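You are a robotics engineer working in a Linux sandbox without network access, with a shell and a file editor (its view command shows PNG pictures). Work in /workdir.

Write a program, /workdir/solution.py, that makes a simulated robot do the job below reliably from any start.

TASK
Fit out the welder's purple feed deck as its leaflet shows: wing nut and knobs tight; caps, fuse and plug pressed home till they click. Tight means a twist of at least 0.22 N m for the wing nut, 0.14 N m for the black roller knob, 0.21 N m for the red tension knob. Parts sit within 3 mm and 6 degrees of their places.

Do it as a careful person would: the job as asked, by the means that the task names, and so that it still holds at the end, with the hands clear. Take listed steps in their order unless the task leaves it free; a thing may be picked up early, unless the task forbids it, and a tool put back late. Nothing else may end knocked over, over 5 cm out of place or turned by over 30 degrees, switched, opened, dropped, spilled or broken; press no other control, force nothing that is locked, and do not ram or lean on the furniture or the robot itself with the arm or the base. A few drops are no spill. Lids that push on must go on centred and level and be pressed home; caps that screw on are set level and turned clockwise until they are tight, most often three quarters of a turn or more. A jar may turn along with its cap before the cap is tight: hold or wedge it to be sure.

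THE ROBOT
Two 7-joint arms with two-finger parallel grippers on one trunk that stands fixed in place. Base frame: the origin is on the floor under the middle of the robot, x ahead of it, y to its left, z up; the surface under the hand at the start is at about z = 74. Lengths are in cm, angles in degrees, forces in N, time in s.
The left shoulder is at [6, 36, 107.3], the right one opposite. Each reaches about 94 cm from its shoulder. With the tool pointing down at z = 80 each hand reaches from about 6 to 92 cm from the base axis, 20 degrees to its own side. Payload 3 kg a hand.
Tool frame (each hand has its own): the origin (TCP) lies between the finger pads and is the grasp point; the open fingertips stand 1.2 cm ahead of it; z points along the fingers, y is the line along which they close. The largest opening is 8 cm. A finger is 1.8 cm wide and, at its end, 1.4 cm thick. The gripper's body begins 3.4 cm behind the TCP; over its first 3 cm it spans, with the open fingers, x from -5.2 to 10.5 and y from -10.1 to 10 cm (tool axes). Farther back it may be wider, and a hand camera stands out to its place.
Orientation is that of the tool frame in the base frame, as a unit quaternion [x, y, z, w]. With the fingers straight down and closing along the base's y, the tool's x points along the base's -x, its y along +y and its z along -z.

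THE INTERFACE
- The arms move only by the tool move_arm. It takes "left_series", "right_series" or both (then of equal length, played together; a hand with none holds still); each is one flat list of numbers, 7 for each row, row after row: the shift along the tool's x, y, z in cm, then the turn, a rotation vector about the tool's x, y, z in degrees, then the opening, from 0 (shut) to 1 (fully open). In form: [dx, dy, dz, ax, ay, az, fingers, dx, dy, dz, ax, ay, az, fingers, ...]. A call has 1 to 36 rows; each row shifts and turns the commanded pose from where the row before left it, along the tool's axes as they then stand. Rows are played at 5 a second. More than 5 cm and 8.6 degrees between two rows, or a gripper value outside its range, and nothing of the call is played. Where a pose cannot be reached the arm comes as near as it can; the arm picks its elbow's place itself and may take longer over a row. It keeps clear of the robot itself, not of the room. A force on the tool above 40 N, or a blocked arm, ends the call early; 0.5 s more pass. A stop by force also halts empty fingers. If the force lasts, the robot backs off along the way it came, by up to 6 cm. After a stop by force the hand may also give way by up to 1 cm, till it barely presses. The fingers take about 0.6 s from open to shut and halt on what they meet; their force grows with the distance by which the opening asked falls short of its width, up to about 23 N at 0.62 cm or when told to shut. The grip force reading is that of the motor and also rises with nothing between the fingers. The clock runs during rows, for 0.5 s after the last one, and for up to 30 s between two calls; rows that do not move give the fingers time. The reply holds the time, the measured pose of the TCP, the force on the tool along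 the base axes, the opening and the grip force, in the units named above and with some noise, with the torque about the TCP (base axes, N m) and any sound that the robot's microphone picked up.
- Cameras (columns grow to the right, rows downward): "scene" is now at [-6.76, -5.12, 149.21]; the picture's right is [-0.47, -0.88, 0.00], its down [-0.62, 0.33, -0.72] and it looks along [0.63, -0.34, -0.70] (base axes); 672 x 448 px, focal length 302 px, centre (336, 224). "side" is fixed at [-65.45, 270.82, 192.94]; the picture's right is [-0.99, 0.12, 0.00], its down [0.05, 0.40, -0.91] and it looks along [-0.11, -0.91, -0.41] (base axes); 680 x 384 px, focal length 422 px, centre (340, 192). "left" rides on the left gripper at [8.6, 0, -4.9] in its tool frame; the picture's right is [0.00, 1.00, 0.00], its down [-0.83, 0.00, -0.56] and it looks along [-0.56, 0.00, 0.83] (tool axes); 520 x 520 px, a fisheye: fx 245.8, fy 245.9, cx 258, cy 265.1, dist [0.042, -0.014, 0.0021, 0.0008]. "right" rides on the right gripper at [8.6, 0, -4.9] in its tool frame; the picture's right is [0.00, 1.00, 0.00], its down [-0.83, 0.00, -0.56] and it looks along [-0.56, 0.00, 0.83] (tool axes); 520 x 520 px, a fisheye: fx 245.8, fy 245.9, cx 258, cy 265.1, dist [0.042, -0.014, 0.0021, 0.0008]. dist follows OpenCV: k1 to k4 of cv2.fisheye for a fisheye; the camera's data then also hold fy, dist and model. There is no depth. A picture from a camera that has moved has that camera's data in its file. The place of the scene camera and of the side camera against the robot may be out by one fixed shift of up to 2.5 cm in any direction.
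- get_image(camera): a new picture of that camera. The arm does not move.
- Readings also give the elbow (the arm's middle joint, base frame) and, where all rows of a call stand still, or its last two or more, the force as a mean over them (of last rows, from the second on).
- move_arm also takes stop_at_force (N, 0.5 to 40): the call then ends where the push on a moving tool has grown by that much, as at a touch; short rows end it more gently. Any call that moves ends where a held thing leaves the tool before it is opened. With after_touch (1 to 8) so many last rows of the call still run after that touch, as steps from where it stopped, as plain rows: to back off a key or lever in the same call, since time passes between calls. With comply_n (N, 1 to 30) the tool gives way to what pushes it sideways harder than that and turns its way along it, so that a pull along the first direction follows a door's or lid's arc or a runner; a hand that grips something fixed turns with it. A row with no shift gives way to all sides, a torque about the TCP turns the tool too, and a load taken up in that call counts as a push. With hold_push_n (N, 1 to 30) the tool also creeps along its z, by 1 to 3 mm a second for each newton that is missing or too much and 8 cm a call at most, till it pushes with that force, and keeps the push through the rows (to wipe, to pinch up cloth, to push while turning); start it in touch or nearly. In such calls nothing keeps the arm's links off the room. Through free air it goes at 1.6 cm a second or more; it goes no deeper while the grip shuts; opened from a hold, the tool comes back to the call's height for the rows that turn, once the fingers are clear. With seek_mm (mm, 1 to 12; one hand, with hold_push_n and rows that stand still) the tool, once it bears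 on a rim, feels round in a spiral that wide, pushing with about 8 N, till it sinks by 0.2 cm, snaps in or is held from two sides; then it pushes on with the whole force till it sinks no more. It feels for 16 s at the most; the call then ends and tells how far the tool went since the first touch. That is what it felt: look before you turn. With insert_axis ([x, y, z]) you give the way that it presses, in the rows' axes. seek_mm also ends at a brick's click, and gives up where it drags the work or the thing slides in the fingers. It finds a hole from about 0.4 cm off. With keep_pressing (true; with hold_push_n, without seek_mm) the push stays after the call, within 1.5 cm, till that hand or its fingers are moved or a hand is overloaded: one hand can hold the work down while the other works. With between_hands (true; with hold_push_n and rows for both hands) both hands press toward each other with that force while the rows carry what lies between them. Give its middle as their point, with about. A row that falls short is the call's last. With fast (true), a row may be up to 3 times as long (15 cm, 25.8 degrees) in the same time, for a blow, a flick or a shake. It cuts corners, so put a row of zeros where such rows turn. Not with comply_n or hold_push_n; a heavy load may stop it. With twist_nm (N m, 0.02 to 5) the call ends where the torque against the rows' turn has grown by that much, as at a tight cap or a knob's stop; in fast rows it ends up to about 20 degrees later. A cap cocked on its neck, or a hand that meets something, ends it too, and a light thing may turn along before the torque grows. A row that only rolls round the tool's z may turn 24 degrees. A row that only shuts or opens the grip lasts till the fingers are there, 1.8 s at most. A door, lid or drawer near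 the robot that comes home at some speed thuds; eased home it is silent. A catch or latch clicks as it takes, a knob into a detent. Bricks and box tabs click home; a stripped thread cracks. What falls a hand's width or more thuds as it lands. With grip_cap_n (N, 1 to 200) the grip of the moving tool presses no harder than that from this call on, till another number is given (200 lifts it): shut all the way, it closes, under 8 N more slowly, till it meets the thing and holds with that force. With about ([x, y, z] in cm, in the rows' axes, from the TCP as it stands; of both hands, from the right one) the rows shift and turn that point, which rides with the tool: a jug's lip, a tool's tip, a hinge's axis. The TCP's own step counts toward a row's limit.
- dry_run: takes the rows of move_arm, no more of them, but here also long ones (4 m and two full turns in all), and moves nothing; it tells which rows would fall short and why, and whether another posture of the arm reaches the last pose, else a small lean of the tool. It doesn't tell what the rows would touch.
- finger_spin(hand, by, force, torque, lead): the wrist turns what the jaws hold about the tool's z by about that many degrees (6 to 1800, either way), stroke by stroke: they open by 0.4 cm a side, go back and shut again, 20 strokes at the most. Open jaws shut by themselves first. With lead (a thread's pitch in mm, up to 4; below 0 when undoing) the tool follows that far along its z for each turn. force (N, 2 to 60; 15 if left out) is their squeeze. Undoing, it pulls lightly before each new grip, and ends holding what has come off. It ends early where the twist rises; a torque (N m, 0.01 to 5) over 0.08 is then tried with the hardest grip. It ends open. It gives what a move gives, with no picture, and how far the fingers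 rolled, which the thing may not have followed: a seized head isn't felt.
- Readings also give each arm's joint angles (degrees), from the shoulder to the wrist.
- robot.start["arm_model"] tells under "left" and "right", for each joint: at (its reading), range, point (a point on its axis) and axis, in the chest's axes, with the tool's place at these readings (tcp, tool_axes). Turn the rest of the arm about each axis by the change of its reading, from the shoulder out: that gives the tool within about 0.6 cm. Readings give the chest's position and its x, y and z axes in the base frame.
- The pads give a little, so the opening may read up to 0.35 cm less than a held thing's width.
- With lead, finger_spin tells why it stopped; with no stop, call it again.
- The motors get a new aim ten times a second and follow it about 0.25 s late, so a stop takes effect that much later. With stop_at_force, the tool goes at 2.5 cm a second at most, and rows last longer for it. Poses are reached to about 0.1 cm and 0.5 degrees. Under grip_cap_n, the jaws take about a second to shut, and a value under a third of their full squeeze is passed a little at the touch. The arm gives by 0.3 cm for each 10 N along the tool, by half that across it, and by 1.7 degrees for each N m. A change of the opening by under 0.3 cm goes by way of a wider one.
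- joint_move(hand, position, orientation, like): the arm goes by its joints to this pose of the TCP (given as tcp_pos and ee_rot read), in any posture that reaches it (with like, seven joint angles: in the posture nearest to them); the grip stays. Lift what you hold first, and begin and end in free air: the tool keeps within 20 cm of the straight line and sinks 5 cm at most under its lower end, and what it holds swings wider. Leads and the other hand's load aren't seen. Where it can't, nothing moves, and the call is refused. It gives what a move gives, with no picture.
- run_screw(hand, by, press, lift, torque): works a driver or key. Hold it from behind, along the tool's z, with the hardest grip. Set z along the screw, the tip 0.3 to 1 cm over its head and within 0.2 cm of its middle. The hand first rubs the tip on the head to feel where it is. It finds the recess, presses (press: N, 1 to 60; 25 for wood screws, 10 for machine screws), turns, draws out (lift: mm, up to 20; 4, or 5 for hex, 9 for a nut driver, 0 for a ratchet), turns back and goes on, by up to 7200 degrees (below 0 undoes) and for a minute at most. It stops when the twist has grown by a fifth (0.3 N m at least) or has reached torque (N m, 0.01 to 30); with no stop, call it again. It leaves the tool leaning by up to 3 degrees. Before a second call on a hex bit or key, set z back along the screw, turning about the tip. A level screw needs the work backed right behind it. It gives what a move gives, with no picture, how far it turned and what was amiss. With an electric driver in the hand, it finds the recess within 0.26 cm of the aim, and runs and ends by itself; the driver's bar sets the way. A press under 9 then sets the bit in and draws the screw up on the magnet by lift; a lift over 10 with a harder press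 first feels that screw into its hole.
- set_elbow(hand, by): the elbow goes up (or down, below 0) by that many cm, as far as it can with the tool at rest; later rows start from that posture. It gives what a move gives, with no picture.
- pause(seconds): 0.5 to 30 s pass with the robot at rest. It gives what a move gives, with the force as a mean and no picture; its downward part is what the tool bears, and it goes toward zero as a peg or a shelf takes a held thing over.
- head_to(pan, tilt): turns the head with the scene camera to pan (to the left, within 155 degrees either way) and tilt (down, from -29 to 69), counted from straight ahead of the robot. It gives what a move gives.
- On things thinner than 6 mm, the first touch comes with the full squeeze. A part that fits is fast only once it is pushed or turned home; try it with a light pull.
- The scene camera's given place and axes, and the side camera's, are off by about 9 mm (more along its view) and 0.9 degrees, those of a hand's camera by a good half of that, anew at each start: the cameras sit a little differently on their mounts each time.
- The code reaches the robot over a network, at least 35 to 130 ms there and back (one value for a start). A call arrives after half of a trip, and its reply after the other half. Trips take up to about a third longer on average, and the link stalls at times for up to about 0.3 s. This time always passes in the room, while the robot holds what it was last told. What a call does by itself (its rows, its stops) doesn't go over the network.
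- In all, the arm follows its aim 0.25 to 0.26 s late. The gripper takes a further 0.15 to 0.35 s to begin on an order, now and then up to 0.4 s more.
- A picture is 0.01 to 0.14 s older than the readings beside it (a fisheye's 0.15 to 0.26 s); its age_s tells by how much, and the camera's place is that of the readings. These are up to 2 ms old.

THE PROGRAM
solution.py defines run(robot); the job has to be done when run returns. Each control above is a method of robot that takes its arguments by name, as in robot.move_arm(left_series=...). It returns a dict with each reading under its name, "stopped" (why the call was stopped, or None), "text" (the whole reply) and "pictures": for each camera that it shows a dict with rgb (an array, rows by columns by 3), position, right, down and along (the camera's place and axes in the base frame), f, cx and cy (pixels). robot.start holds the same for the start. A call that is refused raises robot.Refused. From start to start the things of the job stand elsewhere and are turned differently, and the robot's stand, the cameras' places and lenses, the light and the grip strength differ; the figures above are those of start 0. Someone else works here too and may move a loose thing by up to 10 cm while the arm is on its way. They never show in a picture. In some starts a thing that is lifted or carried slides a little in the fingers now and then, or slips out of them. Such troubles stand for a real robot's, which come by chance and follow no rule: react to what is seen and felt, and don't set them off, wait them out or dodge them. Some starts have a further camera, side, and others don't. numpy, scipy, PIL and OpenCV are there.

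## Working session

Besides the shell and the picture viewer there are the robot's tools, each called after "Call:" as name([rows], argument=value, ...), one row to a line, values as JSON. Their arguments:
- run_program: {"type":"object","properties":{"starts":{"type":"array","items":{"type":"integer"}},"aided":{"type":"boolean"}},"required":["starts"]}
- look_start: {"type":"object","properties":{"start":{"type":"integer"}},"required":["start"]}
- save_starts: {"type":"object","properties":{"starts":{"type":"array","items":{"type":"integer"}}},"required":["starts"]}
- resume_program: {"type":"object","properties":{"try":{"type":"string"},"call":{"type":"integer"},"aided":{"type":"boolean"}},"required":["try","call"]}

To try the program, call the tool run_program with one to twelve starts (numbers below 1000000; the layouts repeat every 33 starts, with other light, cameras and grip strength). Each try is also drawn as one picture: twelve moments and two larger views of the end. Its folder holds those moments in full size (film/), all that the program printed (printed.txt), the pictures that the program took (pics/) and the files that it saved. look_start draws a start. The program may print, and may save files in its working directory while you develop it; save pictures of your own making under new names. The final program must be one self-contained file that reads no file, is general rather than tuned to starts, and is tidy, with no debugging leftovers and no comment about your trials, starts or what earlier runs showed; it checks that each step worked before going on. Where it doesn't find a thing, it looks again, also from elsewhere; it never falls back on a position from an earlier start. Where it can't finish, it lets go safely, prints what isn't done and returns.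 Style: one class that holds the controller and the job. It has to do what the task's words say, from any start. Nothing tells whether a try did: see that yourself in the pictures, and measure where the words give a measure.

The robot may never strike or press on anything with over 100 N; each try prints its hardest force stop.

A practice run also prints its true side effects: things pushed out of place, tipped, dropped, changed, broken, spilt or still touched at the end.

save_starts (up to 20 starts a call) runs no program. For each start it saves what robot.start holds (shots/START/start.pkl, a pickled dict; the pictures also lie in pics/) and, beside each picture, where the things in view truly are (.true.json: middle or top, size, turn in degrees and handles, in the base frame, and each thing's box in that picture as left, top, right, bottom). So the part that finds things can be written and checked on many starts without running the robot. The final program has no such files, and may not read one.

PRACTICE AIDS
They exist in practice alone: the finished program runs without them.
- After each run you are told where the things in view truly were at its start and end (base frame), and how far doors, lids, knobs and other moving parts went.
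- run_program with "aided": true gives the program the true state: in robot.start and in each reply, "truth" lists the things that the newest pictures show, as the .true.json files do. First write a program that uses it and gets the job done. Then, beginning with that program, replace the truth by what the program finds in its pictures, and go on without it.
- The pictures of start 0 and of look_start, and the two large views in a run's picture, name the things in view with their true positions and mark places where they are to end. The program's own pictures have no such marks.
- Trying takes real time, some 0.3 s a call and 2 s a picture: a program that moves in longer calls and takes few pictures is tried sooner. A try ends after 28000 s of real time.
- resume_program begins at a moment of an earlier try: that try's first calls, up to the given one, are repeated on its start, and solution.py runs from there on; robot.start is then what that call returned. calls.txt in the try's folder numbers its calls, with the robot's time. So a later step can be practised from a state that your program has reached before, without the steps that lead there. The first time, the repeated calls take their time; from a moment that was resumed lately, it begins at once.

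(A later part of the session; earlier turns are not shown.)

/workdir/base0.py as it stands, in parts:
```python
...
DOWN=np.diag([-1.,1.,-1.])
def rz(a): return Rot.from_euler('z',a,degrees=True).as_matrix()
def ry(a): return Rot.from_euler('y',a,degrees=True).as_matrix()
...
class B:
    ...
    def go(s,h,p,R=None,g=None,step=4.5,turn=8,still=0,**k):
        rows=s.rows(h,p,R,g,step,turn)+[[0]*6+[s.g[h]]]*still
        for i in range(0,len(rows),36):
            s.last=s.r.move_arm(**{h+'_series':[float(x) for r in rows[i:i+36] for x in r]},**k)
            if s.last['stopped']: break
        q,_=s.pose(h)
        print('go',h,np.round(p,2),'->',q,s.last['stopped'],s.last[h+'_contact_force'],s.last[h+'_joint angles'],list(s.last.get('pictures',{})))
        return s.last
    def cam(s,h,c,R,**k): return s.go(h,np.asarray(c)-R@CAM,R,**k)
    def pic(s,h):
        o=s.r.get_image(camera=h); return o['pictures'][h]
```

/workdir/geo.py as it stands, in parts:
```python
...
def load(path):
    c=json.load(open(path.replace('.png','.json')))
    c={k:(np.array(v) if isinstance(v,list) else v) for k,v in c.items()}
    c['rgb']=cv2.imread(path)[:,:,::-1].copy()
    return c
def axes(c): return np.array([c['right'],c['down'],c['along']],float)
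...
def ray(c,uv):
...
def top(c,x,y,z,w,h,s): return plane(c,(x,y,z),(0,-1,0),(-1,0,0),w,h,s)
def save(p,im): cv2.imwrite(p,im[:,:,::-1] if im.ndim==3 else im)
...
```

Call:
run_program(starts=[1], aided=true)

```text
start 1: the program ran to its end; ended at 74 s after 65 calls; force stops 0; side effects: none; picture: runs/005_start1/film.png
truly, at the start (base frame, cm): brake washer middle [58.2, 13.5, 75.5], turned -90.0 degrees; blue wire spool middle [64.3, 9.5, 79.5], turned -90.0 degrees; spool washer middle [58.2, 6.0, 75.5], turned -90.0 degrees; spool collar middle [50.6, -5.9, 74.7], turned -174.0 degrees; drive roller middle [47.5, -43.2, 74.6], turned -128.0 degrees; inlet guide middle [79.1, -35.4, 75.6], turned -81.0 degrees; outlet guide middle [61.8, -40.6, 75.6], turned -32.0 degrees; pressure arm middle [71.4, -39.7, 75.3], turned -90.0 degrees; idler bearing middle [64.3, -46.7, 74.4], turned -35.0 degrees; wing nut middle [42.8, 5.9, 75.2], turned 95.0 degrees; black roller knob middle [91.5, -38.5, 74.9], turned -127.0 degrees; yellow bearing cap middle [78.0, -28.3, 74.6], turned 47.0 degrees; green pivot cap middle [47.2, -24.1, 74.6], turned -40.0 degrees; red tension knob middle [54.3, -44.0, 75.3], turned 14.0 degrees; orange fuse middle [65.6, -51.3, 75.3], turned 4.0 degrees; polarity plug middle [77.2, -48.4, 75.8], turned 117.0 degrees
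truly, at the end (base frame, cm): brake washer middle [58.2, 13.5, 75.5], turned -90.0 degrees; blue wire spool middle [64.3, 9.5, 79.5], turned -90.0 degrees; spool washer middle [58.2, 6.0, 75.5], turned -90.0 degrees; spool collar middle [50.6, -5.9, 74.7], turned -174.0 degrees; drive roller middle [47.5, -43.2, 74.6], turned -128.0 degrees; inlet guide middle [79.1, -35.4, 75.6], turned -81.0 degrees; outlet guide middle [61.8, -40.6, 75.6], turned -32.0 degrees; pressure arm middle [71.4, -39.7, 75.3], turned -90.0 degrees; idler bearing middle [64.3, -46.7, 74.4], turned -35.0 degrees; wing nut middle [42.8, 5.9, 75.2], turned 95.0 degrees; black roller knob middle [91.5, -38.5, 74.9], turned -127.0 degrees; yellow bearing cap middle [78.0, -28.3, 74.6], turned 47.0 degrees; green pivot cap middle [47.2, -24.1, 74.6], turned -40.0 degrees; red tension knob middle [54.3, -44.0, 75.3], turned 14.0 degrees; orange fuse middle [65.6, -51.3, 75.3], turned 4.0 degrees; polarity plug middle [77.2, -48.4, 75.8], turned 117.0 degrees
ght [ 65.55 -38.79  88.19] -> [ 65.51 -38.79  88.26] None [-0.1, -0.1, 1.0] [-15.0, 23.3, 12.6, 117.5, -7.8, 39.8, -57.3] []
go right [ 66.   -40.65  87.85] -> [ 66.01 -40.29  87.97] stopped in row 6 (right hand): the arm was blocked (forearm on something outside); the commanded pose is now the measured one [0.0, 0.7, -0.5] [-27.1, 26.3, 22.0, 115.3, -0.1, 41.3, -94.1] []
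go right [ 66.01 -38.    83.5 ] -> [ 66.12 -38.11  83.54] None [0.6, -0.1, 0.5] [-2.3, 43.8, 0.7, 86.3, -1.5, 78.8, -1.0] []
go right [ 73.01 -38.    83.5 ] -> [ 72.91 -38.1   83.42] None [0.1, -0.4, -0.1] [-1.9, 59.6, 0.7, 58.0, -1.4, 91.5, -1.2] []
go right [ 64.1  -24.28  94.34] -> [ 64.07 -24.42  94.45] None [0.5, 0.9, 0.6] [-6.4, 15.4, 17.3, 120.2, 0.1, 41.1, -49.9] []
go right [ 67.34 -21.    92.14] -> [ 67.39 -20.91  92.03] None [-0.3, -0.1, 0.3] [6.6, 31.8, 7.4, 94.1, -0.4, 68.1, 13.8] []
go right [ 61.04 -21.    91.83] -> [ 61.07 -20.9   91.93] None [-0.6, 0.1, -0.6] [14.8, 11.7, -0.8, 135.8, -21.1, 12.9, 33.9] []
go right [ 64.1  -17.72  94.34] -> [ 64.03 -17.7   94.34] None [0.4, 0.1, -0.7] [23.2, 18.3, -4.7, 114.3, -6.3, 46.2, 82.9] []
go right [64.23 -5.   92.46] -> [64.43 -4.94 92.4 ] None [-0.3, -0.3, 1.1] [16.9, 47.9, 11.7, 67.0, 3.9, 91.8, 26.2] []
go right [56.23 -5.   89.97] -> [56.03 -5.07 89.98] None [-0.4, -0.6, 0.0] [26.8, 17.7, 5.3, 125.5, -15.6, 28.5, 44.7] []
go right [59.1  -8.28 90.34] -> [59.24 -8.28 90.35] None [-0.1, 0.9, -0.5] [6.4, 21.1, 20.9, 120.1, -6.9, 35.3, -28.8] []
go right [61.   -8.79 90.34] -> [61.   -8.85 90.44] None [-0.8, 0.3, -0.1] [-0.2, 24.7, 26.5, 115.2, -8.3, 40.4, -59.7] []
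time: 73.7
left_tcp_pos: [45.04, 25.01, 109.97]
left_ee_rot: [0.0, 1.0, 0.0, 0.0]
left_contact_force: [0.1, -0.3, -0.7]
left_mean force: [-0.18, -0.05, 0.02]
left_ft_torque: [-0.01, 0.01, 0.01]
left_width: 7.97
left_finger_force: 0.0
left_joint angles: [20.2, -26.3, -4.0, 141.0, -2.0, 65.2, 17.4]
left_elbow: [0.05, 38.73, 139.2]
right_tcp_pos: [61.0, -8.85, 90.44]
right_ee_rot: [-0.706, 0.707, 0.036, 0.036]
right_contact_force: [-0.8, 0.3, -0.1]
right_mean force: [0.13, 0.05, 0.33]
right_ft_torque: [0.0, -0.02, 0.02]
right_width: 7.99
right_finger_force: 0.2
right_joint angles: [-0.2, 24.7, 26.5, 115.2, -8.3, 40.4, -59.7]
right_elbow: [25.87, -32.48, 133.18]
right joints allow a turn about the tool's z of: [220.0, -180.0]
chest position: [0.01, -0.01, 107.31]
chest axes: [[1.0, 0.0, 0.0], [0.0, 1.0, 0.0], [0.0, 0.0, 1.0]]
head pan, tilt: [-17.0, 48.9]
stops so far: 1
```

```bash
cd /workdir; head -45 runs/005_start1/printed.txt; ls runs/005_start1
```

```text
go left [ 45  25 110] -> [ 44.98  25.09 109.96] None [-0.4, -0.1, -0.2] [20.3, -26.5, -4.3, 141.2, -1.9, 65.1, 17.2] []
go right [ 60 -35 100] -> [ 59.73 -35.09 100.08] None [-0.1, 0.4, -0.8] [-2.2, 3.0, 3.2, 125.9, -0.2, 51.2, 1.1] []
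[59.71, -35.1, 100.06] [0.0, 1.0, 0.0, 0.0]
[59.71, -35.1, 100.07] [0.0, 1.0, 0.0, 0.0]
[59.71, -35.1, 100.06] [0.0, 1.0, 0.0, 0.0]
go right [ 60 -35 100] -> [ 60.13 -35.    99.95] None [0.3, 0.4, 0.3] [-2.2, 3.7, 3.3, 125.1, -0.3, 51.2, 1.2] []
go right [ 60 -35 100] -> [ 60.03 -34.95  99.96] None [0.5, 0.2, -0.8] [-2.2, 3.5, 3.3, 125.4, -0.3, 51.1, 1.2] []
go right [ 60 -35 100] -> [ 60.03 -34.97 100.08] None [-0.6, 0.3, 0.0] [-2.1, 3.4, 3.3, 125.3, -0.3, 51.3, 1.8] []
0.02 [60.03, -34.97, 100.07] [0.003, 1.0, 0.0, 0.0]
0.02 [60.03, -34.97, 100.07] [0.003, 1.0, 0.0, 0.0]
0.02 [60.03, -34.97, 100.07] [0.003, 1.0, 0.0, 0.0]
0.05 [60.03, -34.97, 100.07] [0.003, 1.0, 0.0, 0.0]
0.05 [59.9, -35.03, 100.08] [0.004, 1.0, 0.0, 0.0]
0.1 [59.82, -35.0, 100.08] [0.003, 1.0, 0.0, 0.0]
0.1 [59.81, -35.0, 100.07] [0.003, 1.0, 0.0, 0.0]
-0.02 [59.81, -35.0, 100.07] [0.003, 1.0, 0.0, 0.0]
-0.02 [59.81, -35.0, 100.07] [0.003, 1.0, 0.0, 0.0]
-0.05 [59.81, -35.0, 100.07] [0.003, 1.0, 0.0, 0.0]
-0.05 [59.81, -35.0, 100.07] [0.003, 1.0, 0.0, 0.0]
-0.1 [59.91, -34.93, 99.95] [0.003, 1.0, 0.0, 0.0]
-0.1 [60.09, -34.98, 100.02] [0.003, 1.0, 0.0, 0.0]
2 [57.98, -35.04, 100.0] [0.003, 1.0, 0.0, 0.001]
-2 [60.0, -34.99, 99.97] [0.004, 1.0, 0.0, -0.001]
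go right [ 70.39 -30.    97.13] -> [ 70.51 -29.95  97.08] None [-0.1, 0.0, 0.3] [2.1, 50.7, 4.5, 54.1, -0.2, 108.9, 5.9] []
go right [ 58.94 -30.    96.31] -> [ 58.94 -30.19  96.45] None [-0.8, -0.2, -0.4] [1.2, 5.5, 5.1, 128.6, -0.5, 46.1, 6.6] []
go right [ 63.12 -34.99  96.76] -> [ 63.06 -34.85  96.74] None [1.0, -0.1, 0.8] [-4.3, 11.9, 6.5, 119.0, -6.2, 51.4, -54.2] []
go right [ 66.  -29.   97.6] -> [ 66.05 -29.06  97.7 ] None [-0.7, 0.2, -1.0] [4.9, 18.7, 8.4, 108.2, -29.7, 62.6, -61.0] []
go right [ 63.12 -25.01  96.76] -> [ 63.09 -24.86  96.69] None [0.3, -0.4, 0.0] [12.7, 13.2, -2.6, 117.1, 5.4, 51.1, 66.8] []
go right [ 66.  -31.   97.6] -> [ 66.05 -31.03  97.64] None [-0.9, 0.5, 1.2] [2.9, 16.3, -4.2, 112.5, 31.1, 56.3, 70.1] []
go right [ 65.55 -37.21  88.19] -> [ 65.55 -37.24  88.1 ] None [0.0, 1.0, 0.0] [7.1, 23.3, -8.5, 117.2, 5.2, 40.0, 55.4] []
go right [ 69.84 -38.    85.49] -> [ 69.69 -38.11  85.56] None [-0.3, -0.2, 0.5] [-2.8, 48.7, 1.7, 74.3, -2.0, 85.5, -0.6] []
go right [ 64.78 -38.    87.28] -> [ 64.9  -37.92  87.29] None [0.2, -0.3, -0.6] [-4.3, 21.5, 2.4, 123.5, -1.4, 29.0, -1.1] []
go right [ 65.55 -38.79  88.19] -> [ 65.51 -38.79  88.26] None [-0.1, -0.1, 1.0] [-15.0, 23.3, 12.6, 117.5, -7.8, 39.8, -57.3] []
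go right [ 66.   -40.65  87.85] -> [ 66.01 -40.29  87.97] stopped in row 6 (right hand): the arm was blocked (forearm on something outside); the commanded pose is now the measured one [0.0, 0.7, -0.5] [-27.1, 26.3, 22.0, 115.3, -0.1, 41.3, -94.1] []
go right [ 66.01 -38.    83.5 ] -> [ 66.12 -38.11  83.54] None [0.6, -0.1, 0.5] [-2.3, 43.8, 0.7, 86.3, -1.5, 78.8, -1.0] []
go right [ 73.01 -38.    83.5 ] -> [ 72.91 -38.1   83.42] None [0.1, -0.4, -0.1] [-1.9, 59.6, 0.7, 58.0, -1.4, 91.5, -1.2] []
go right [ 64.1  -24.28  94.34] -> [ 64.07 -24.42  94.45] None [0.5, 0.9, 0.6] [-6.4, 15.4, 17.3, 120.2, 0.1, 41.1, -49.9] []
go right [ 67.34 -21.    92.14] -> [ 67.39 -20.91  92.03] None [-0.3, -0.1, 0.3] [6.6, 31.8, 7.4, 94.1, -0.4, 68.1, 13.8] []
go right [ 61.04 -21.    91.83] -> [ 61.07 -20.9   91.93] None [-0.6, 0.1, -0.6] [14.8, 11.7, -0.8, 135.8, -21.1, 12.9, 33.9] []
go right [ 64.1  -17.72  94.34] -> [ 64.03 -17.7   94.34] None [0.4, 0.1, -0.7] [23.2, 18.3, -4.7, 114.3, -6.3, 46.2, 82.9] []
go right [64.23 -5.   92.46] -> [64.43 -4.94 92.4 ] None [-0.3, -0.3, 1.1] [16.9, 47.9, 11.7, 67.0, 3.9, 91.8, 26.2] []
go right [56.23 -5.   89.97] -> [56.03 -5.07 89.98] None [-0.4, -0.6, 0.0] [26.8, 17.7, 5.3, 125.5, -15.6, 28.5, 44.7] []
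go right [59.1  -8.28 90.34] -> [59.24 -8.28 90.35] None [-0.1, 0.9, -0.5] [6.4, 21.1, 20.9, 120.1, -6.9, 35.3, -28.8] []
go right [61.   -8.79 90.34] -> [61.   -8.85 90.44] None [-0.8, 0.3, -0.1] [-0.2, 24.7, 26.5, 115.2, -8.3, 40.4, -59.7] []
time: 73.7
calls.txt
film
film.png
log.pkl
pics
printed.txt
solution.py
```

View /workdir/runs/005_start1/film.png

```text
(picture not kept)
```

```bash
cd /workdir; cat base0.py > solution.py; cat >> solution.py <<'E'
def run(robot):
    b=B(robot); log=[]
    b.go('left',[45,35,110])
    def look(t,d,az,el,g=None):
        R=rz(az)@ry(34-el)@DOWN
        ax=R@np.array([-.56,0,.83]); ax/=np.linalg.norm(ax)
        b.cam('right',np.array(t)-ax*d,R,still=2,g=g); p=b.pic('right'); log.append((b.last['right_tcp_pos'],b.last['right_ee_rot']))
    b.go('right',[60,-25,100],DOWN,still=2)
    T=[66,-15,78]
    look(T,28,0,0); look(T,28,0,34);look(T,28,60,30);look(T,28,90,10);look(T,28,-60,30);look(T,28,-90,10)
    T=[66,-23,79]
    look(T,17,-60,34);look(T,15,0,5);look(T,16,0,40);look(T,17,60,34);look(T,17,90,45)
    look([62,-23,79],13,0,5); look([69,-23,79],13,0,5)
    look([62,-20,79],12,0,15); look([62,-26,79],12,0,15)
    b.go('right',[64,-20,98])
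    T=[66,-6,83]
    look(T,20,60,40);look(T,17,0,20);look(T,18,0,55);look(T,20,-60,40)
    T=[61,10,79]
    look(T,22,0,5);look(T,20,0,45);look(T,20,60,40);look(T,20,90,40)
    b.go('right',[50,0,95],DOWN)
    for t in robot.start['truth']:
        n=t['name']; c=t['centre']
        if n in ('wing nut','spool collar','green pivot cap','drive roller'):
            b.go('right',[c[0],c[1],90],DOWN)
            look(c,12,0,15); look(c,12,0,50); look(c,12,50,45)
            b.go('right',[c[0],c[1],90],DOWN)
    pickle.dump(log,open('log.pkl','wb'))
    print(b.last['text'])
E
```

```text
(no output)
```

Call:
run_program(starts=[1], aided=true)

```text
start 1: the program ran to its end; ended at 107 s after 82 calls; force stops 0; side effects: none; picture: runs/006_start1/film.png
truly, at the start (base frame, cm): brake washer middle [58.2, 13.5, 75.5], turned -90.0 degrees; blue wire spool middle [64.3, 9.5, 79.5], turned -90.0 degrees; spool washer middle [58.2, 6.0, 75.5], turned -90.0 degrees; spool collar middle [50.6, -5.9, 74.7], turned -174.0 degrees; drive roller middle [47.5, -43.2, 74.6], turned -128.0 degrees; inlet guide middle [79.1, -35.4, 75.6], turned -81.0 degrees; outlet guide middle [61.8, -40.6, 75.6], turned -32.0 degrees; pressure arm middle [71.4, -39.7, 75.3], turned -90.0 degrees; idler bearing middle [64.3, -46.7, 74.4], turned -35.0 degrees; wing nut middle [42.8, 5.9, 75.2], turned 95.0 degrees; black roller knob middle [91.5, -38.5, 74.9], turned -127.0 degrees; yellow bearing cap middle [78.0, -28.3, 74.6], turned 47.0 degrees; green pivot cap middle [47.2, -24.1, 74.6], turned -40.0 degrees; red tension knob middle [54.3, -44.0, 75.3], turned 14.0 degrees; orange fuse middle [65.6, -51.3, 75.3], turned 4.0 degrees; polarity plug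 middle [77.2, -48.4, 75.8], turned 117.0 degrees
truly, at the end (base frame, cm): brake washer middle [58.2, 13.5, 75.5], turned -90.0 degrees; blue wire spool middle [64.3, 9.5, 79.5], turned -90.0 degrees; spool washer middle [58.2, 6.0, 75.5], turned -90.0 degrees; spool collar middle [50.6, -5.9, 74.7], turned -174.0 degrees; drive roller middle [47.5, -43.2, 74.6], turned -128.0 degrees; inlet guide middle [79.1, -35.4, 75.6], turned -81.0 degrees; outlet guide middle [61.8, -40.6, 75.6], turned -32.0 degrees; pressure arm middle [71.4, -39.7, 75.3], turned -90.0 degrees; idler bearing middle [64.3, -46.7, 74.4], turned -35.0 degrees; wing nut middle [42.8, 5.9, 75.2], turned 95.0 degrees; black roller knob middle [91.5, -38.5, 74.9], turned -127.0 degrees; yellow bearing cap middle [78.0, -28.3, 74.6], turned 47.0 degrees; green pivot cap middle [47.2, -24.1, 74.6], turned -40.0 degrees; red tension knob middle [54.3, -44.0, 75.3], turned 14.0 degrees; orange fuse middle [65.6, -51.3, 75.3], turned 4.0 degrees; polarity plug middle [77.2, -48.4, 75.8], turned 117.0 degrees
0.2, -0.1, 0.8] [-24.7, 17.6, 13.4, 158.1, 1.8, -10.5, -14.2] []
go right [ 48.07 -42.52  79.92] -> [ 47.94 -41.73  79.95] stopped in row 3 (right hand): the arm was blocked (forearm on something outside); the commanded pose is now the measured one [0.1, 0.2, -0.1] [-28.6, 17.4, 16.9, 158.0, -4.9, -8.4, -19.1] []
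go right [ 47.5 -43.2  90. ] -> [ 47.57 -43.32  89.9 ] None [1.1, 1.0, 0.1] [-34.0, -3.3, 24.5, 152.0, 2.6, 31.2, -11.8] []
go right [42.8  5.9 90. ] -> [42.39  5.64 89.81] None [-0.6, 0.7, -0.5] [5.0, 21.5, 44.1, 125.5, -23.1, 41.3, 64.8] []
go right [46.23  5.9  79.36] -> [46.32  6.27 79.45] None [-0.1, 0.3, -0.1] [5.7, 46.4, 40.2, 106.9, -20.2, 51.8, 54.3] []
go right [43.22  5.9  80.57] -> [43.34  5.93 80.75] None [-0.3, -0.1, 0.2] [28.6, 28.6, 18.1, 126.3, -54.7, 24.0, 94.0] []
go right [43.37  6.58 80.52] -> [43.3   6.6  80.51] None [0.0, -0.4, 0.1] [9.7, 34.5, 34.1, 126.2, -52.6, 20.5, 36.2] []
go right [42.8  5.9 90. ] -> [42.75  5.94 90.  ] None [-0.4, 0.5, -0.3] [8.0, 20.8, 41.0, 124.9, -20.9, 40.9, 63.3] []
go right [ 47.2 -24.1  90. ] -> [ 47.33 -24.1   90.04] None [-0.5, -0.7, -0.6] [-16.8, -2.5, 33.3, 150.6, 2.8, 31.3, 14.0] []
go right [ 50.63 -24.1   78.76] -> [ 50.68 -24.27  78.65] None [0.5, 0.4, -0.7] [-17.3, 28.9, 29.2, 129.8, -14.9, 44.8, 23.8] []
go right [ 47.62 -24.1   79.97] -> [ 47.61 -24.04  80.17] None [0.3, -0.1, 0.3] [27.9, 19.2, -22.3, 147.5, -76.1, -5.3, 84.6] []
go right [ 47.77 -23.42  79.92] -> [ 47.72 -23.46  79.98] None [-1.1, -0.1, 0.6] [-31.4, 23.0, 35.1, 149.5, -51.1, 6.3, 1.2] []
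go right [ 47.2 -24.1  90. ] -> [ 47.27 -24.19  89.89] None [-0.7, 0.8, 0.7] [-53.5, -5.6, 70.8, 150.7, 10.9, 31.4, 7.9] []
time: 107.0
left_tcp_pos: [44.97, 35.05, 109.94]
left_ee_rot: [0.0, 1.0, 0.0, 0.0]
left_contact_force: [-1.1, -0.4, -0.8]
left_ft_torque: [-0.03, 0.0, -0.01]
left_width: 7.97
left_finger_force: 0.1
left_joint angles: [15.5, -29.9, -12.5, 143.3, -6.8, 66.1, 7.4]
left_elbow: [-1.9, 40.11, 139.13]
right_tcp_pos: [47.27, -24.19, 89.89]
right_ee_rot: [-0.001, 1.0, 0.004, 0.001]
right_contact_force: [-0.7, 0.8, 0.7]
right_ft_torque: [-0.02, 0.02, 0.02]
right_width: 7.99
right_finger_force: 0.1
right_joint angles: [-53.5, -5.6, 70.8, 150.7, 10.9, 31.4, 7.9]
right_elbow: [11.92, -31.29, 139.13]
right joints allow a turn about the tool's z of: [140.0, -220.0]
chest position: [-0.02, 0.02, 107.31]
chest axes: [[1.0, 0.0, 0.0003], [0.0, 1.0, -0.0003], [-0.0003, 0.0003, 1.0]]
head pan, tilt: [-17.0, 48.9]
stops so far: 1
```

```bash
cd /workdir; cat > mont.py <<'E'
import sys,cv2,numpy as np,os
def mont(fs,out,cols=3,rot=True,scale=1.0,crop=None):
    ims=[]
    for f in fs:
        im=cv2.imread(f)
        if crop: im=im[crop[1]:crop[3],crop[0]:crop[2]]
        if rot: im=im[::-1,::-1].copy()
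        if scale!=1: im=cv2.resize(im,None,fx=scale,fy=scale,interpolation=cv2.INTER_CUBIC if scale>1 else cv2.INTER_AREA)
        im=np.ascontiguousarray(im)
        cv2.putText(im,os.path.basename(f)[:-4],(4,14),0,.5,(0,255,255),1); ims.append(im)
    while len(ims)%cols: ims.append(ims[0]*0)
    cv2.imwrite(out,np.vstack([np.hstack(ims[i:i+cols]) for i in range(0,len(ims),cols)]))
E
python3 -c "
from mont import *; import glob
fs=sorted(glob.glob('runs/006_start1/pics/*_right.png'))[1:]
print(len(fs))
mont(fs[6:15],'v/a.png',crop=(0,60,520,450)); mont(fs[15:23],'v/b.png',crop=(0,60,520,450)); mont(fs[23:],'v/c.png',cols=6,crop=(198,205,318,325),scale=2.6)
"
```

```text
35
```

View /workdir/v/a.png

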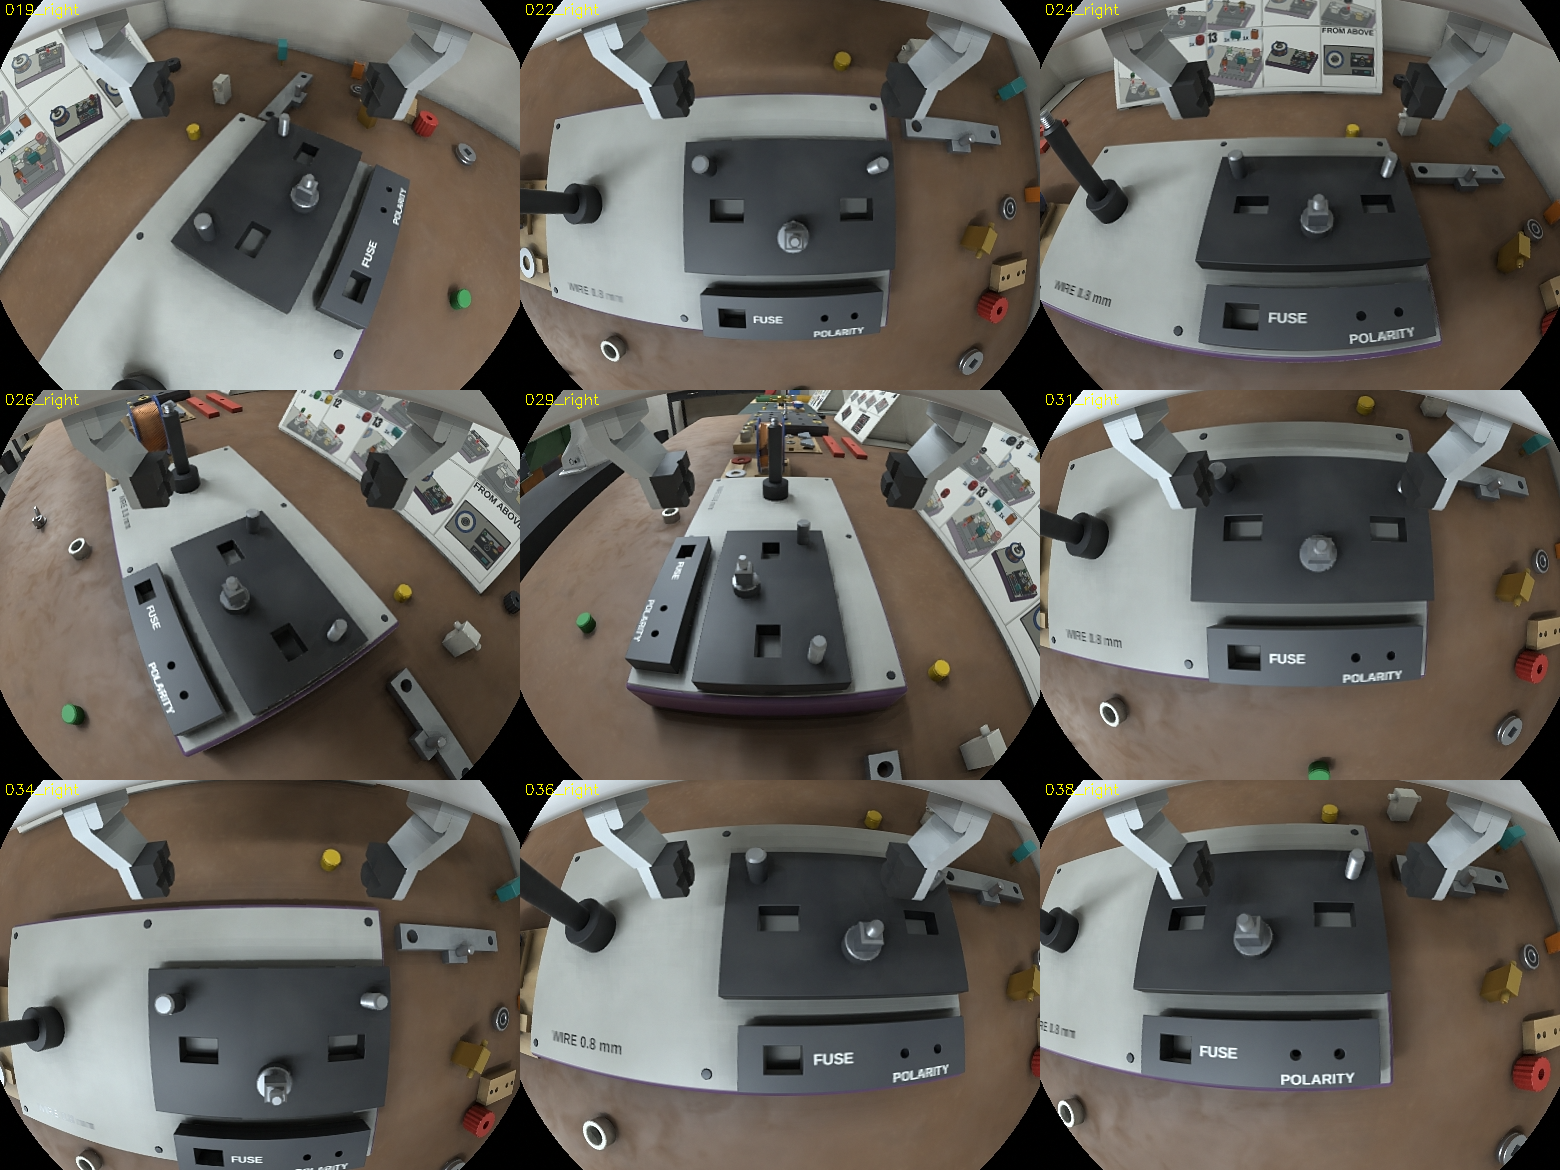

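View /workdir/v/b.png

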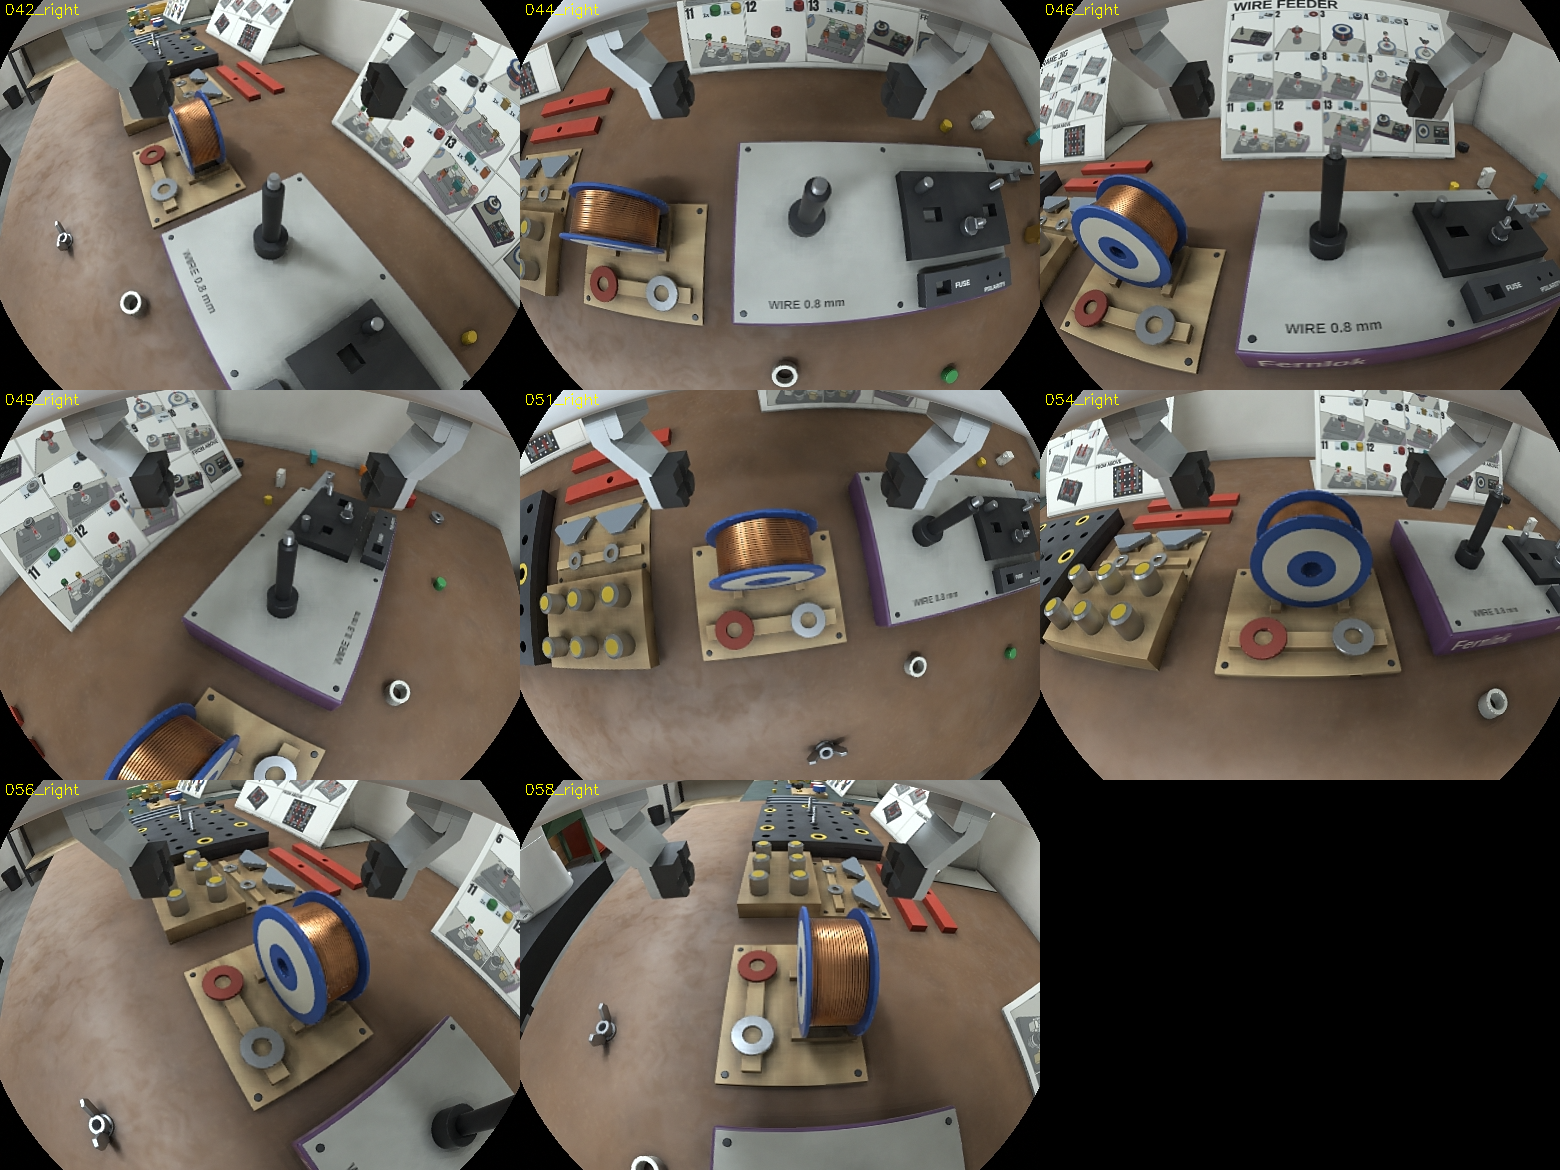

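View /workdir/v/c.png

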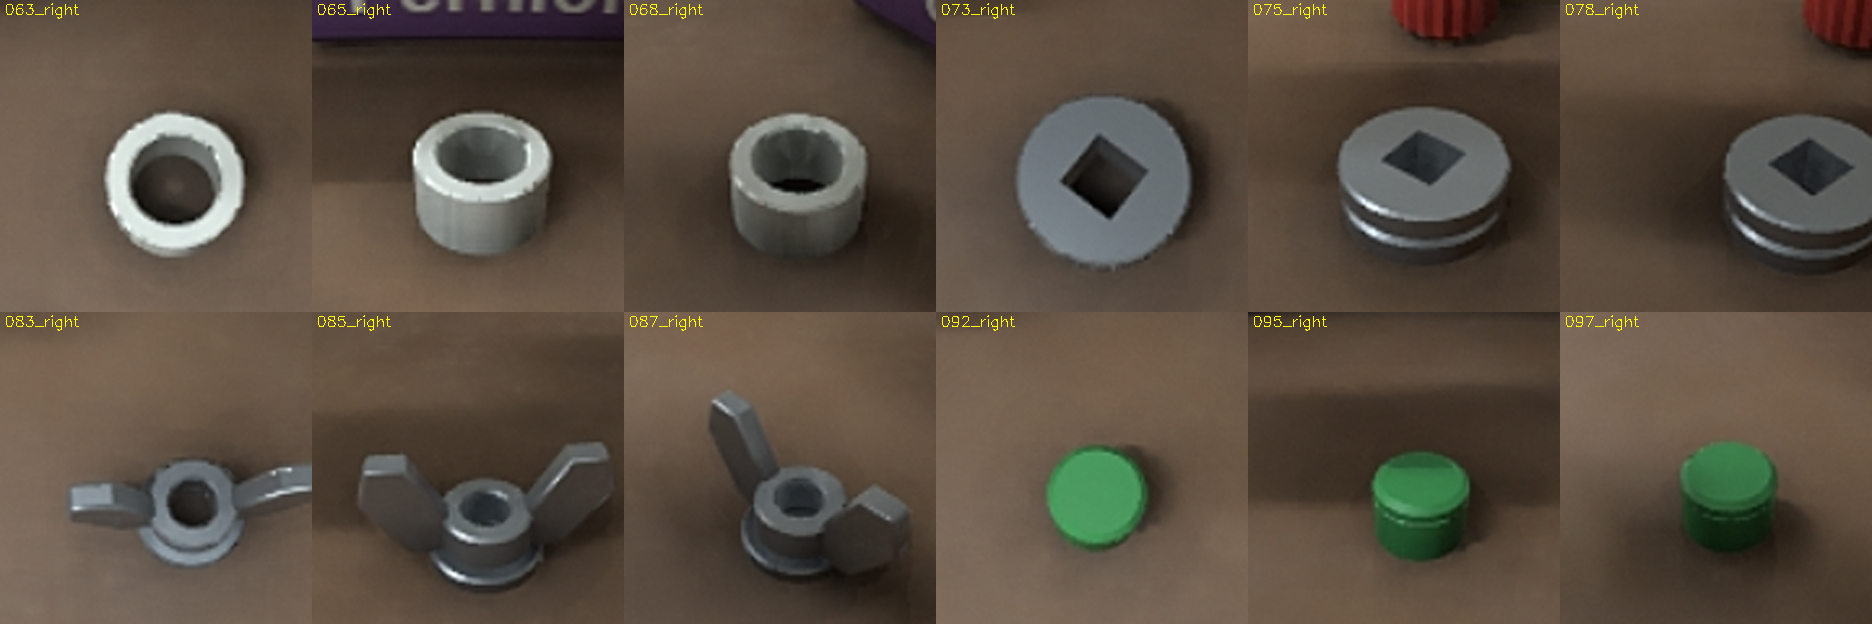

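```bash
cd /workdir; cat > ba.py <<'E'
from geo import *
import glob,sys,pickle
from scipy.optimize import least_squares
def corr(c,x):
    A=axes(c); d=dict(c); d['position']=c['position']+x[:3]@A
    A2=Rot.from_rotvec(x[3:6],degrees=True).as_matrix().T@A
    d['right'],d['down'],d['along']=A2
    if len(x)>6:
        d['f']=c['f']*(1+x[6]/100); d['fy']=c['fy']*(1+x[6]/100); d['cx']=c['cx']+x[7]; d['cy']=c['cy']+x[8]
    return d
def calibrate(fs,nx=6):
    cs=[load(f) for f in fs]; sift=cv2.SIFT_create(contrastThreshold=.025,enable_precise_upscale=True); K=[]
    m=np.zeros((520,520),np.uint8); cv2.circle(m,(258,265),270,255,-1); m[335:]=0; m[335:440,185:335]=255
    for c in cs:
        k,d=sift.detectAndCompute(cv2.cvtColor(c['rgb'],cv2.COLOR_RGB2GRAY),m); K.append((np.array([q.pt for q in k]),d,np.array([q.size for q in k])))
    M=[];bf=cv2.BFMatcher()
    for i in range(len(cs)):
        for j in range(i):
            if np.linalg.norm(cs[i]['position']-cs[j]['position'])>30: continue
            mm=[(a.queryIdx,a.trainIdx) for a,b in bf.knnMatch(K[i][1],K[j][1],k=2) if a.distance<.7*b.distance and K[i][2][a.queryIdx]<8]
            if len(mm)>5: mm=np.array(mm); M.append((i,j,K[i][0][mm[:,0]],K[j][0][mm[:,1]]))
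    def res(x):
        cc=[corr(c,x) for c in cs]; o=[]
        for i,j,a,b in M:
            r1=ray(cc[i],a);r2=ray(cc[j],b);t=cc[j]['position']-cc[i]['position']; t=t/np.linalg.norm(t)
            n1=np.cross(t,r1);n2=np.cross(t,r2)
            o.append(246*(n1*r2).sum(1)/np.sqrt((n1**2).sum(1)+(n2**2).sum(1)))
        return np.concatenate(o)
    x=np.zeros(nx)
    for sc in (4,1,.3): x=least_squares(res,x,loss='cauchy',f_scale=sc).x
    r=res(x); print(len(r),np.round(x,3),np.percentile(abs(r),[25,50,75,90]))
    return x
if __name__=='__main__':
    fs=sorted(glob.glob(sys.argv[1]+'/pics/*_right.png'))[1:24]
    x=calibrate(fs); calibrate(fs,9); calibrate(fs[::2]);calibrate(fs[1::2])
    np.save(sys.argv[1].replace('/','_')+'.npy',x)
E
time python3 ba.py runs/006_start1
```

```text
7436 [ 0.323  0.496  0.504 -0.077 -0.013  0.172] [ 0.15185547  0.43995951 18.43289719 86.4669514 ]
7436 [ 0.307  0.475  0.46   0.054 -0.297  0.179  0.139 -1.323 -0.662] [ 0.14695032  0.41761282 18.26520432 86.40231685]
1435 [ 0.311  0.513  0.427 -0.098  0.018  0.127] [ 0.15832576  0.56409779 18.98280214 77.8792777 ]
1998 [ 0.339  0.501  0.567 -0.046 -0.042  0.201] [ 0.12421824  0.34984865 22.84928572 91.88602458]
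real	0m18.052s
user	0m23.379s
sys	0m0.356s
```

```bash
cd /workdir; cat > t1.py <<'E'
from ba import *
x=np.load('runs_006_start1.npy')
L=lambda n:corr(load(f'runs/006_start1/pics/{n:03d}_right.png'),x)
def grid(im,x0,y0,w,h,s,step=1):
    im=im.copy()
    for X in np.arange(np.ceil(x0-h/2),x0+h/2,step):
        r=int((x0+h/2-X)*s); cv2.line(im,(0,r),(12,r),(255,255,0),1); cv2.putText(im,f'{X:g}',(14,r+4),0,.4,(255,255,0),1)
    for Y in np.arange(np.ceil(y0-w/2),y0+w/2,step):
        r=int((y0+w/2-Y)*s); cv2.line(im,(r,0),(r,12),(255,255,0),1); cv2.putText(im,f'{Y:g}',(r-10,24),0,.35,(255,255,0),1)
    return im
if __name__=='__main__':
    f=lambda k,x,y:(519-(x-520*(k%3)),449-(y-390*(k//3)))
    ns=[19,22,24,26,29,31,34,36,38]; C=[L(n) for n in ns]
    def T(name,*o): print(name,*[np.round(a,2) for a in tri([C[k] for k,_,_ in o],[f(*a) for a in o])[:1]],np.abs(tri([C[k] for k,_,_ in o],[f(*a) for a in o])[1]).max())
    T('screw far mid',(0,140,236),(2,1224,144),(3,283,505),(4,848,536),(6,148,924))
    T('screw far right',(0,242,119),(1,873,107),(3,384,618),(4,891,675),(6,368,922))
    T('screw near mid',(0,338,354),(1,684,318),(2,1178,330),(5,1188,664),(7,707,1074))
    T('plug1',(1,824,318),(2,1361,316),(3,171,665),(4,662,608),(7,905,1053))
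    T('plug2',(1,854,316),(2,1398,312),(3,184,695),(4,655,633),(8,1339,1054))
    T('plate corner',(0,172,241),(1,685,142),(6,149,969),(2,1214,156))
    T('pivot top',(0,203,220),(1,700,163),(6,164,1003),(2,1235,156),(4,803,524))
    T('stud top',(1,882,163),(6,381,1001),(4,820,640),(2,1392,157))
    T('shaft top',(1,796,243),(6,277,1101),(4,743,558),(2,1319,198),(5,1320,547))
    save('v/a.png',grid(top(L(22),65.5,-20,79,24,20,60),65.5,-20,24,20,60))
E
python3 t1.py
```

```text
screw far mid [ 72.06 -16.    77.98] 0.6
screw far right [ 72.07 -29.38  77.97] 0.5
screw near mid [ 57.3  -16.01  78.06] 0.7
plug1 [ 58.27 -25.42  79.4 ] 1.3
plug2 [ 58.27 -27.3   79.35] 0.5
plate corner [ 69.14 -16.69  79.29] 6.1
pivot top [ 67.51 -18.48  80.86] 1.6
stud top [ 67.51 -28.46  80.83] 1.5
shaft top [ 63.46 -23.49  81.76] 1.8
```

View /workdir/v/a.png

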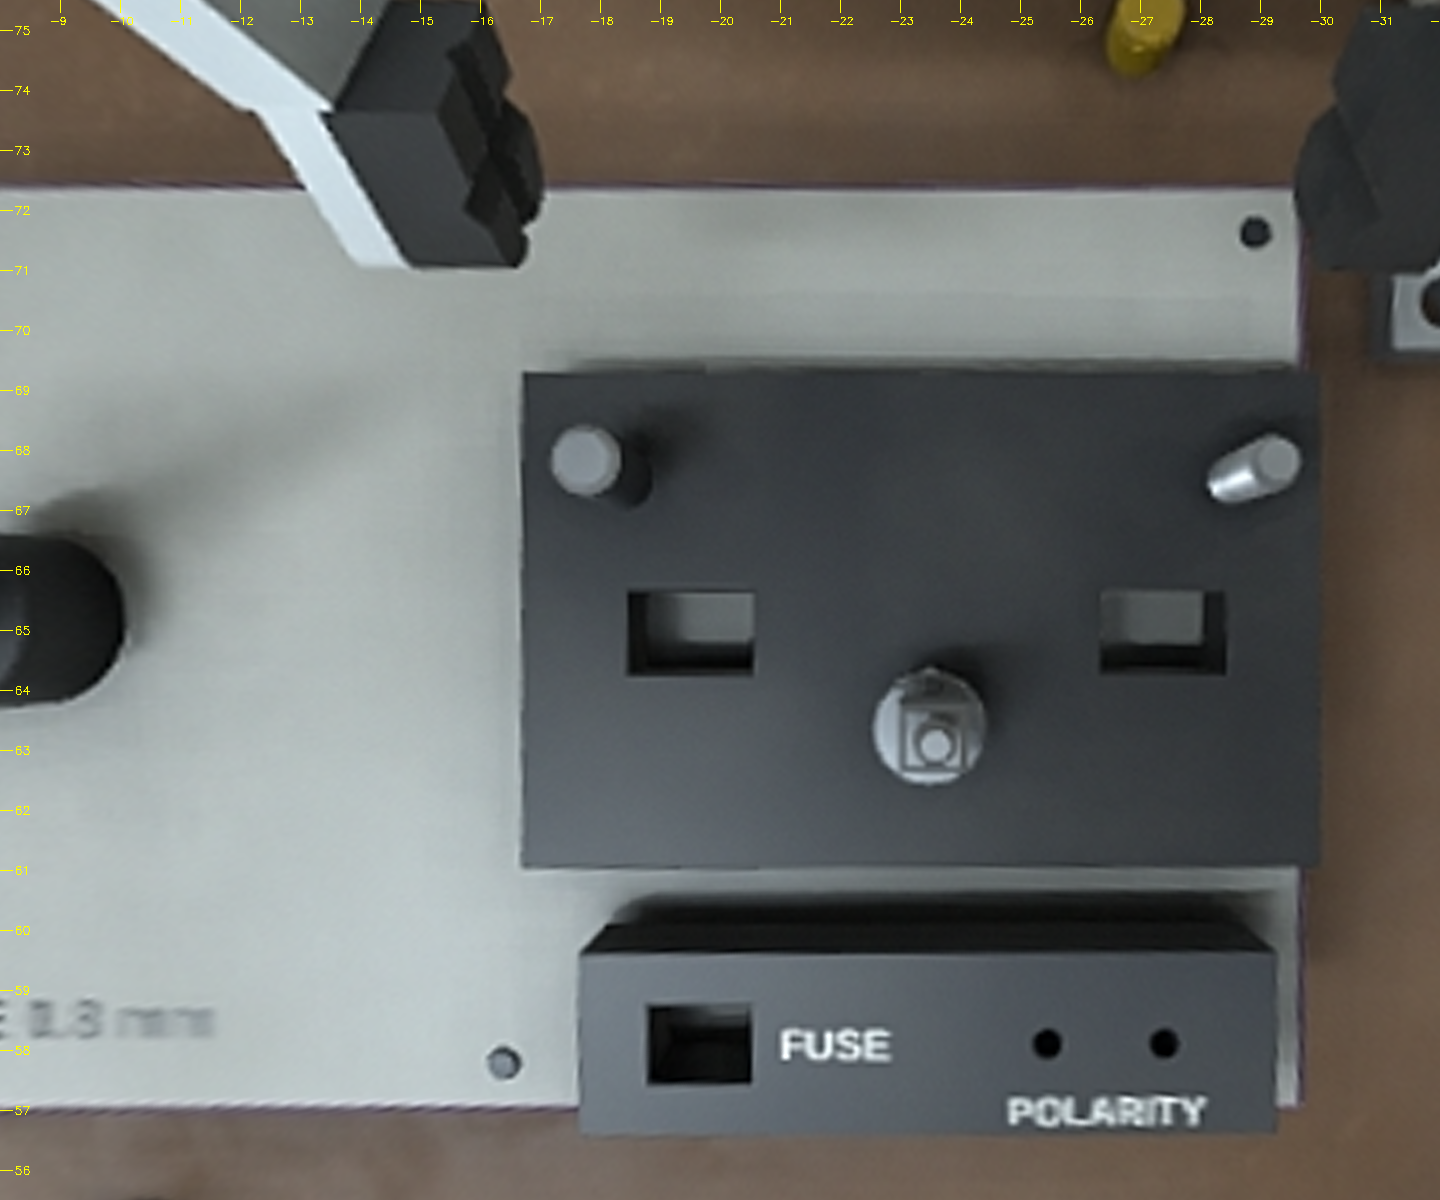

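```bash
cd /workdir; ls -ld --time-style=full-iso runs/*; cat > kin0.py <<'E'
import numpy as np,pickle
from geo import *
np.set_printoptions(precision=2,suppress=True,linewidth=200)
def fk(m,q):
    R=np.eye(3);t=np.zeros(3);P=[];A=[]
    for i in range(7):
        a=np.array(m['axis'][i]);p=np.array(m['point'][i]); P.append(R@p+t);A.append(R@a)
        Q=Rot.from_rotvec(a/np.linalg.norm(a)*(q[i]-m['at'][i]),degrees=True).as_matrix()
        t=t+R@(p-Q@p);R=R@Q
    o=np.array([0,0,107.3])
    return np.array(P)+o,np.array(A),R@m['tcp']+t+o,R@np.array(m['tool_axes']).T
if __name__=='__main__':
    s=pickle.load(open('shots/1/start.pkl','rb')); m=s['arm_model']
    for h in m:
        P,A,p,R=fk(m[h],np.zeros(7)); print(h);print(np.hstack([P,A]),p,R)
    for q in ([-27.1, 26.3, 22.0, 115.3, -0.1, 41.3, -94.1],[-28.6, 17.4, 16.9, 158.0, -4.9, -8.4, -19.1]):
        P,A,p,R=fk(m['right'],q); print(np.hstack([P,A]),p)
    from t1 import *
    save('v/a.png',grid(top(L(73),50,-45,74,40,30,30),50,-45,40,30,30,2))
E
python3 kin0.py
```

```text
drwxr-xr-x 3 agent agent 4096 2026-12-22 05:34:35.766646221 +0000 runs/002_start1
drwxr-xr-x 4 agent agent 4096 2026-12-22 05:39:03.310657505 +0000 runs/004_start0
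drwxr-xr-x 4 agent agent 4096 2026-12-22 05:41:50.686664565 +0000 runs/005_start1
drwxr-xr-x 4 agent agent 4096 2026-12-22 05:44:27.638671185 +0000 runs/006_start1
left
[[  6.    36.   107.3    0.     0.    -1.  ]
 [  6.    36.   107.3    0.     1.     0.  ]
 [  6.    36.   138.9   -0.     0.    -1.  ]
 [ 14.26  36.   138.9    0.     1.     0.  ]
 [  6.01  36.   177.29  -0.     0.    -1.  ]
 [  6.01  36.   177.29  -0.     1.     0.  ]
 [ -2.79  36.   187.99  -0.     0.    -1.  ]] [ -2.79  36.   197.99] [[ 1.  0.  0.]
 [-0.  1. -0.]
 [-0.  0.  1.]]
right
[[  6.   -36.   107.3    0.     0.     1.  ]
 [  6.   -36.   107.3   -0.     1.     0.  ]
 [  6.   -36.   138.9    0.     0.     1.  ]
 [ 14.25 -36.   138.9   -0.     1.    -0.  ]
 [  5.99 -36.   177.29   0.     0.     1.  ]
 [  5.99 -36.   177.29  -0.     1.    -0.  ]
 [ -2.81 -36.   188.     0.     0.     1.  ]] [ -2.8 -36.  198. ] [[ 1. -0.  0.]
 [ 0.  1.  0.]
 [-0. -0.  1.]]
[[  6.   -36.   107.3    0.     0.     1.  ]
 [  6.   -36.   107.3    0.46   0.89   0.  ]
 [ 18.47 -42.38 135.63   0.39  -0.2    0.9 ]
 [ 25.97 -42.75 132.24   0.12   0.98   0.17]
 [ 57.27 -42.67 108.51   0.65   0.05  -0.75]
 [ 57.27 -42.67 108.51   0.12   0.98   0.16]
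 [ 66.   -41.95  97.76  -0.     0.17  -0.99]] [ 65.99 -40.29  87.9 ]
[[  6.   -36.   107.3    0.     0.     1.  ]
 [  6.   -36.   107.3    0.48   0.88   0.  ]
 [ 14.3  -40.52 137.45   0.26  -0.14   0.95]
 [ 22.06 -42.02 135.09   0.21   0.97   0.09]
 [ 34.25 -41.38  97.76   0.11   0.06  -0.99]
 [ 34.25 -41.38  97.76   0.13   0.99   0.08]
 [ 45.39 -42.19  89.55   0.25   0.04  -0.97]] [ 47.9  -41.76  79.88]
```

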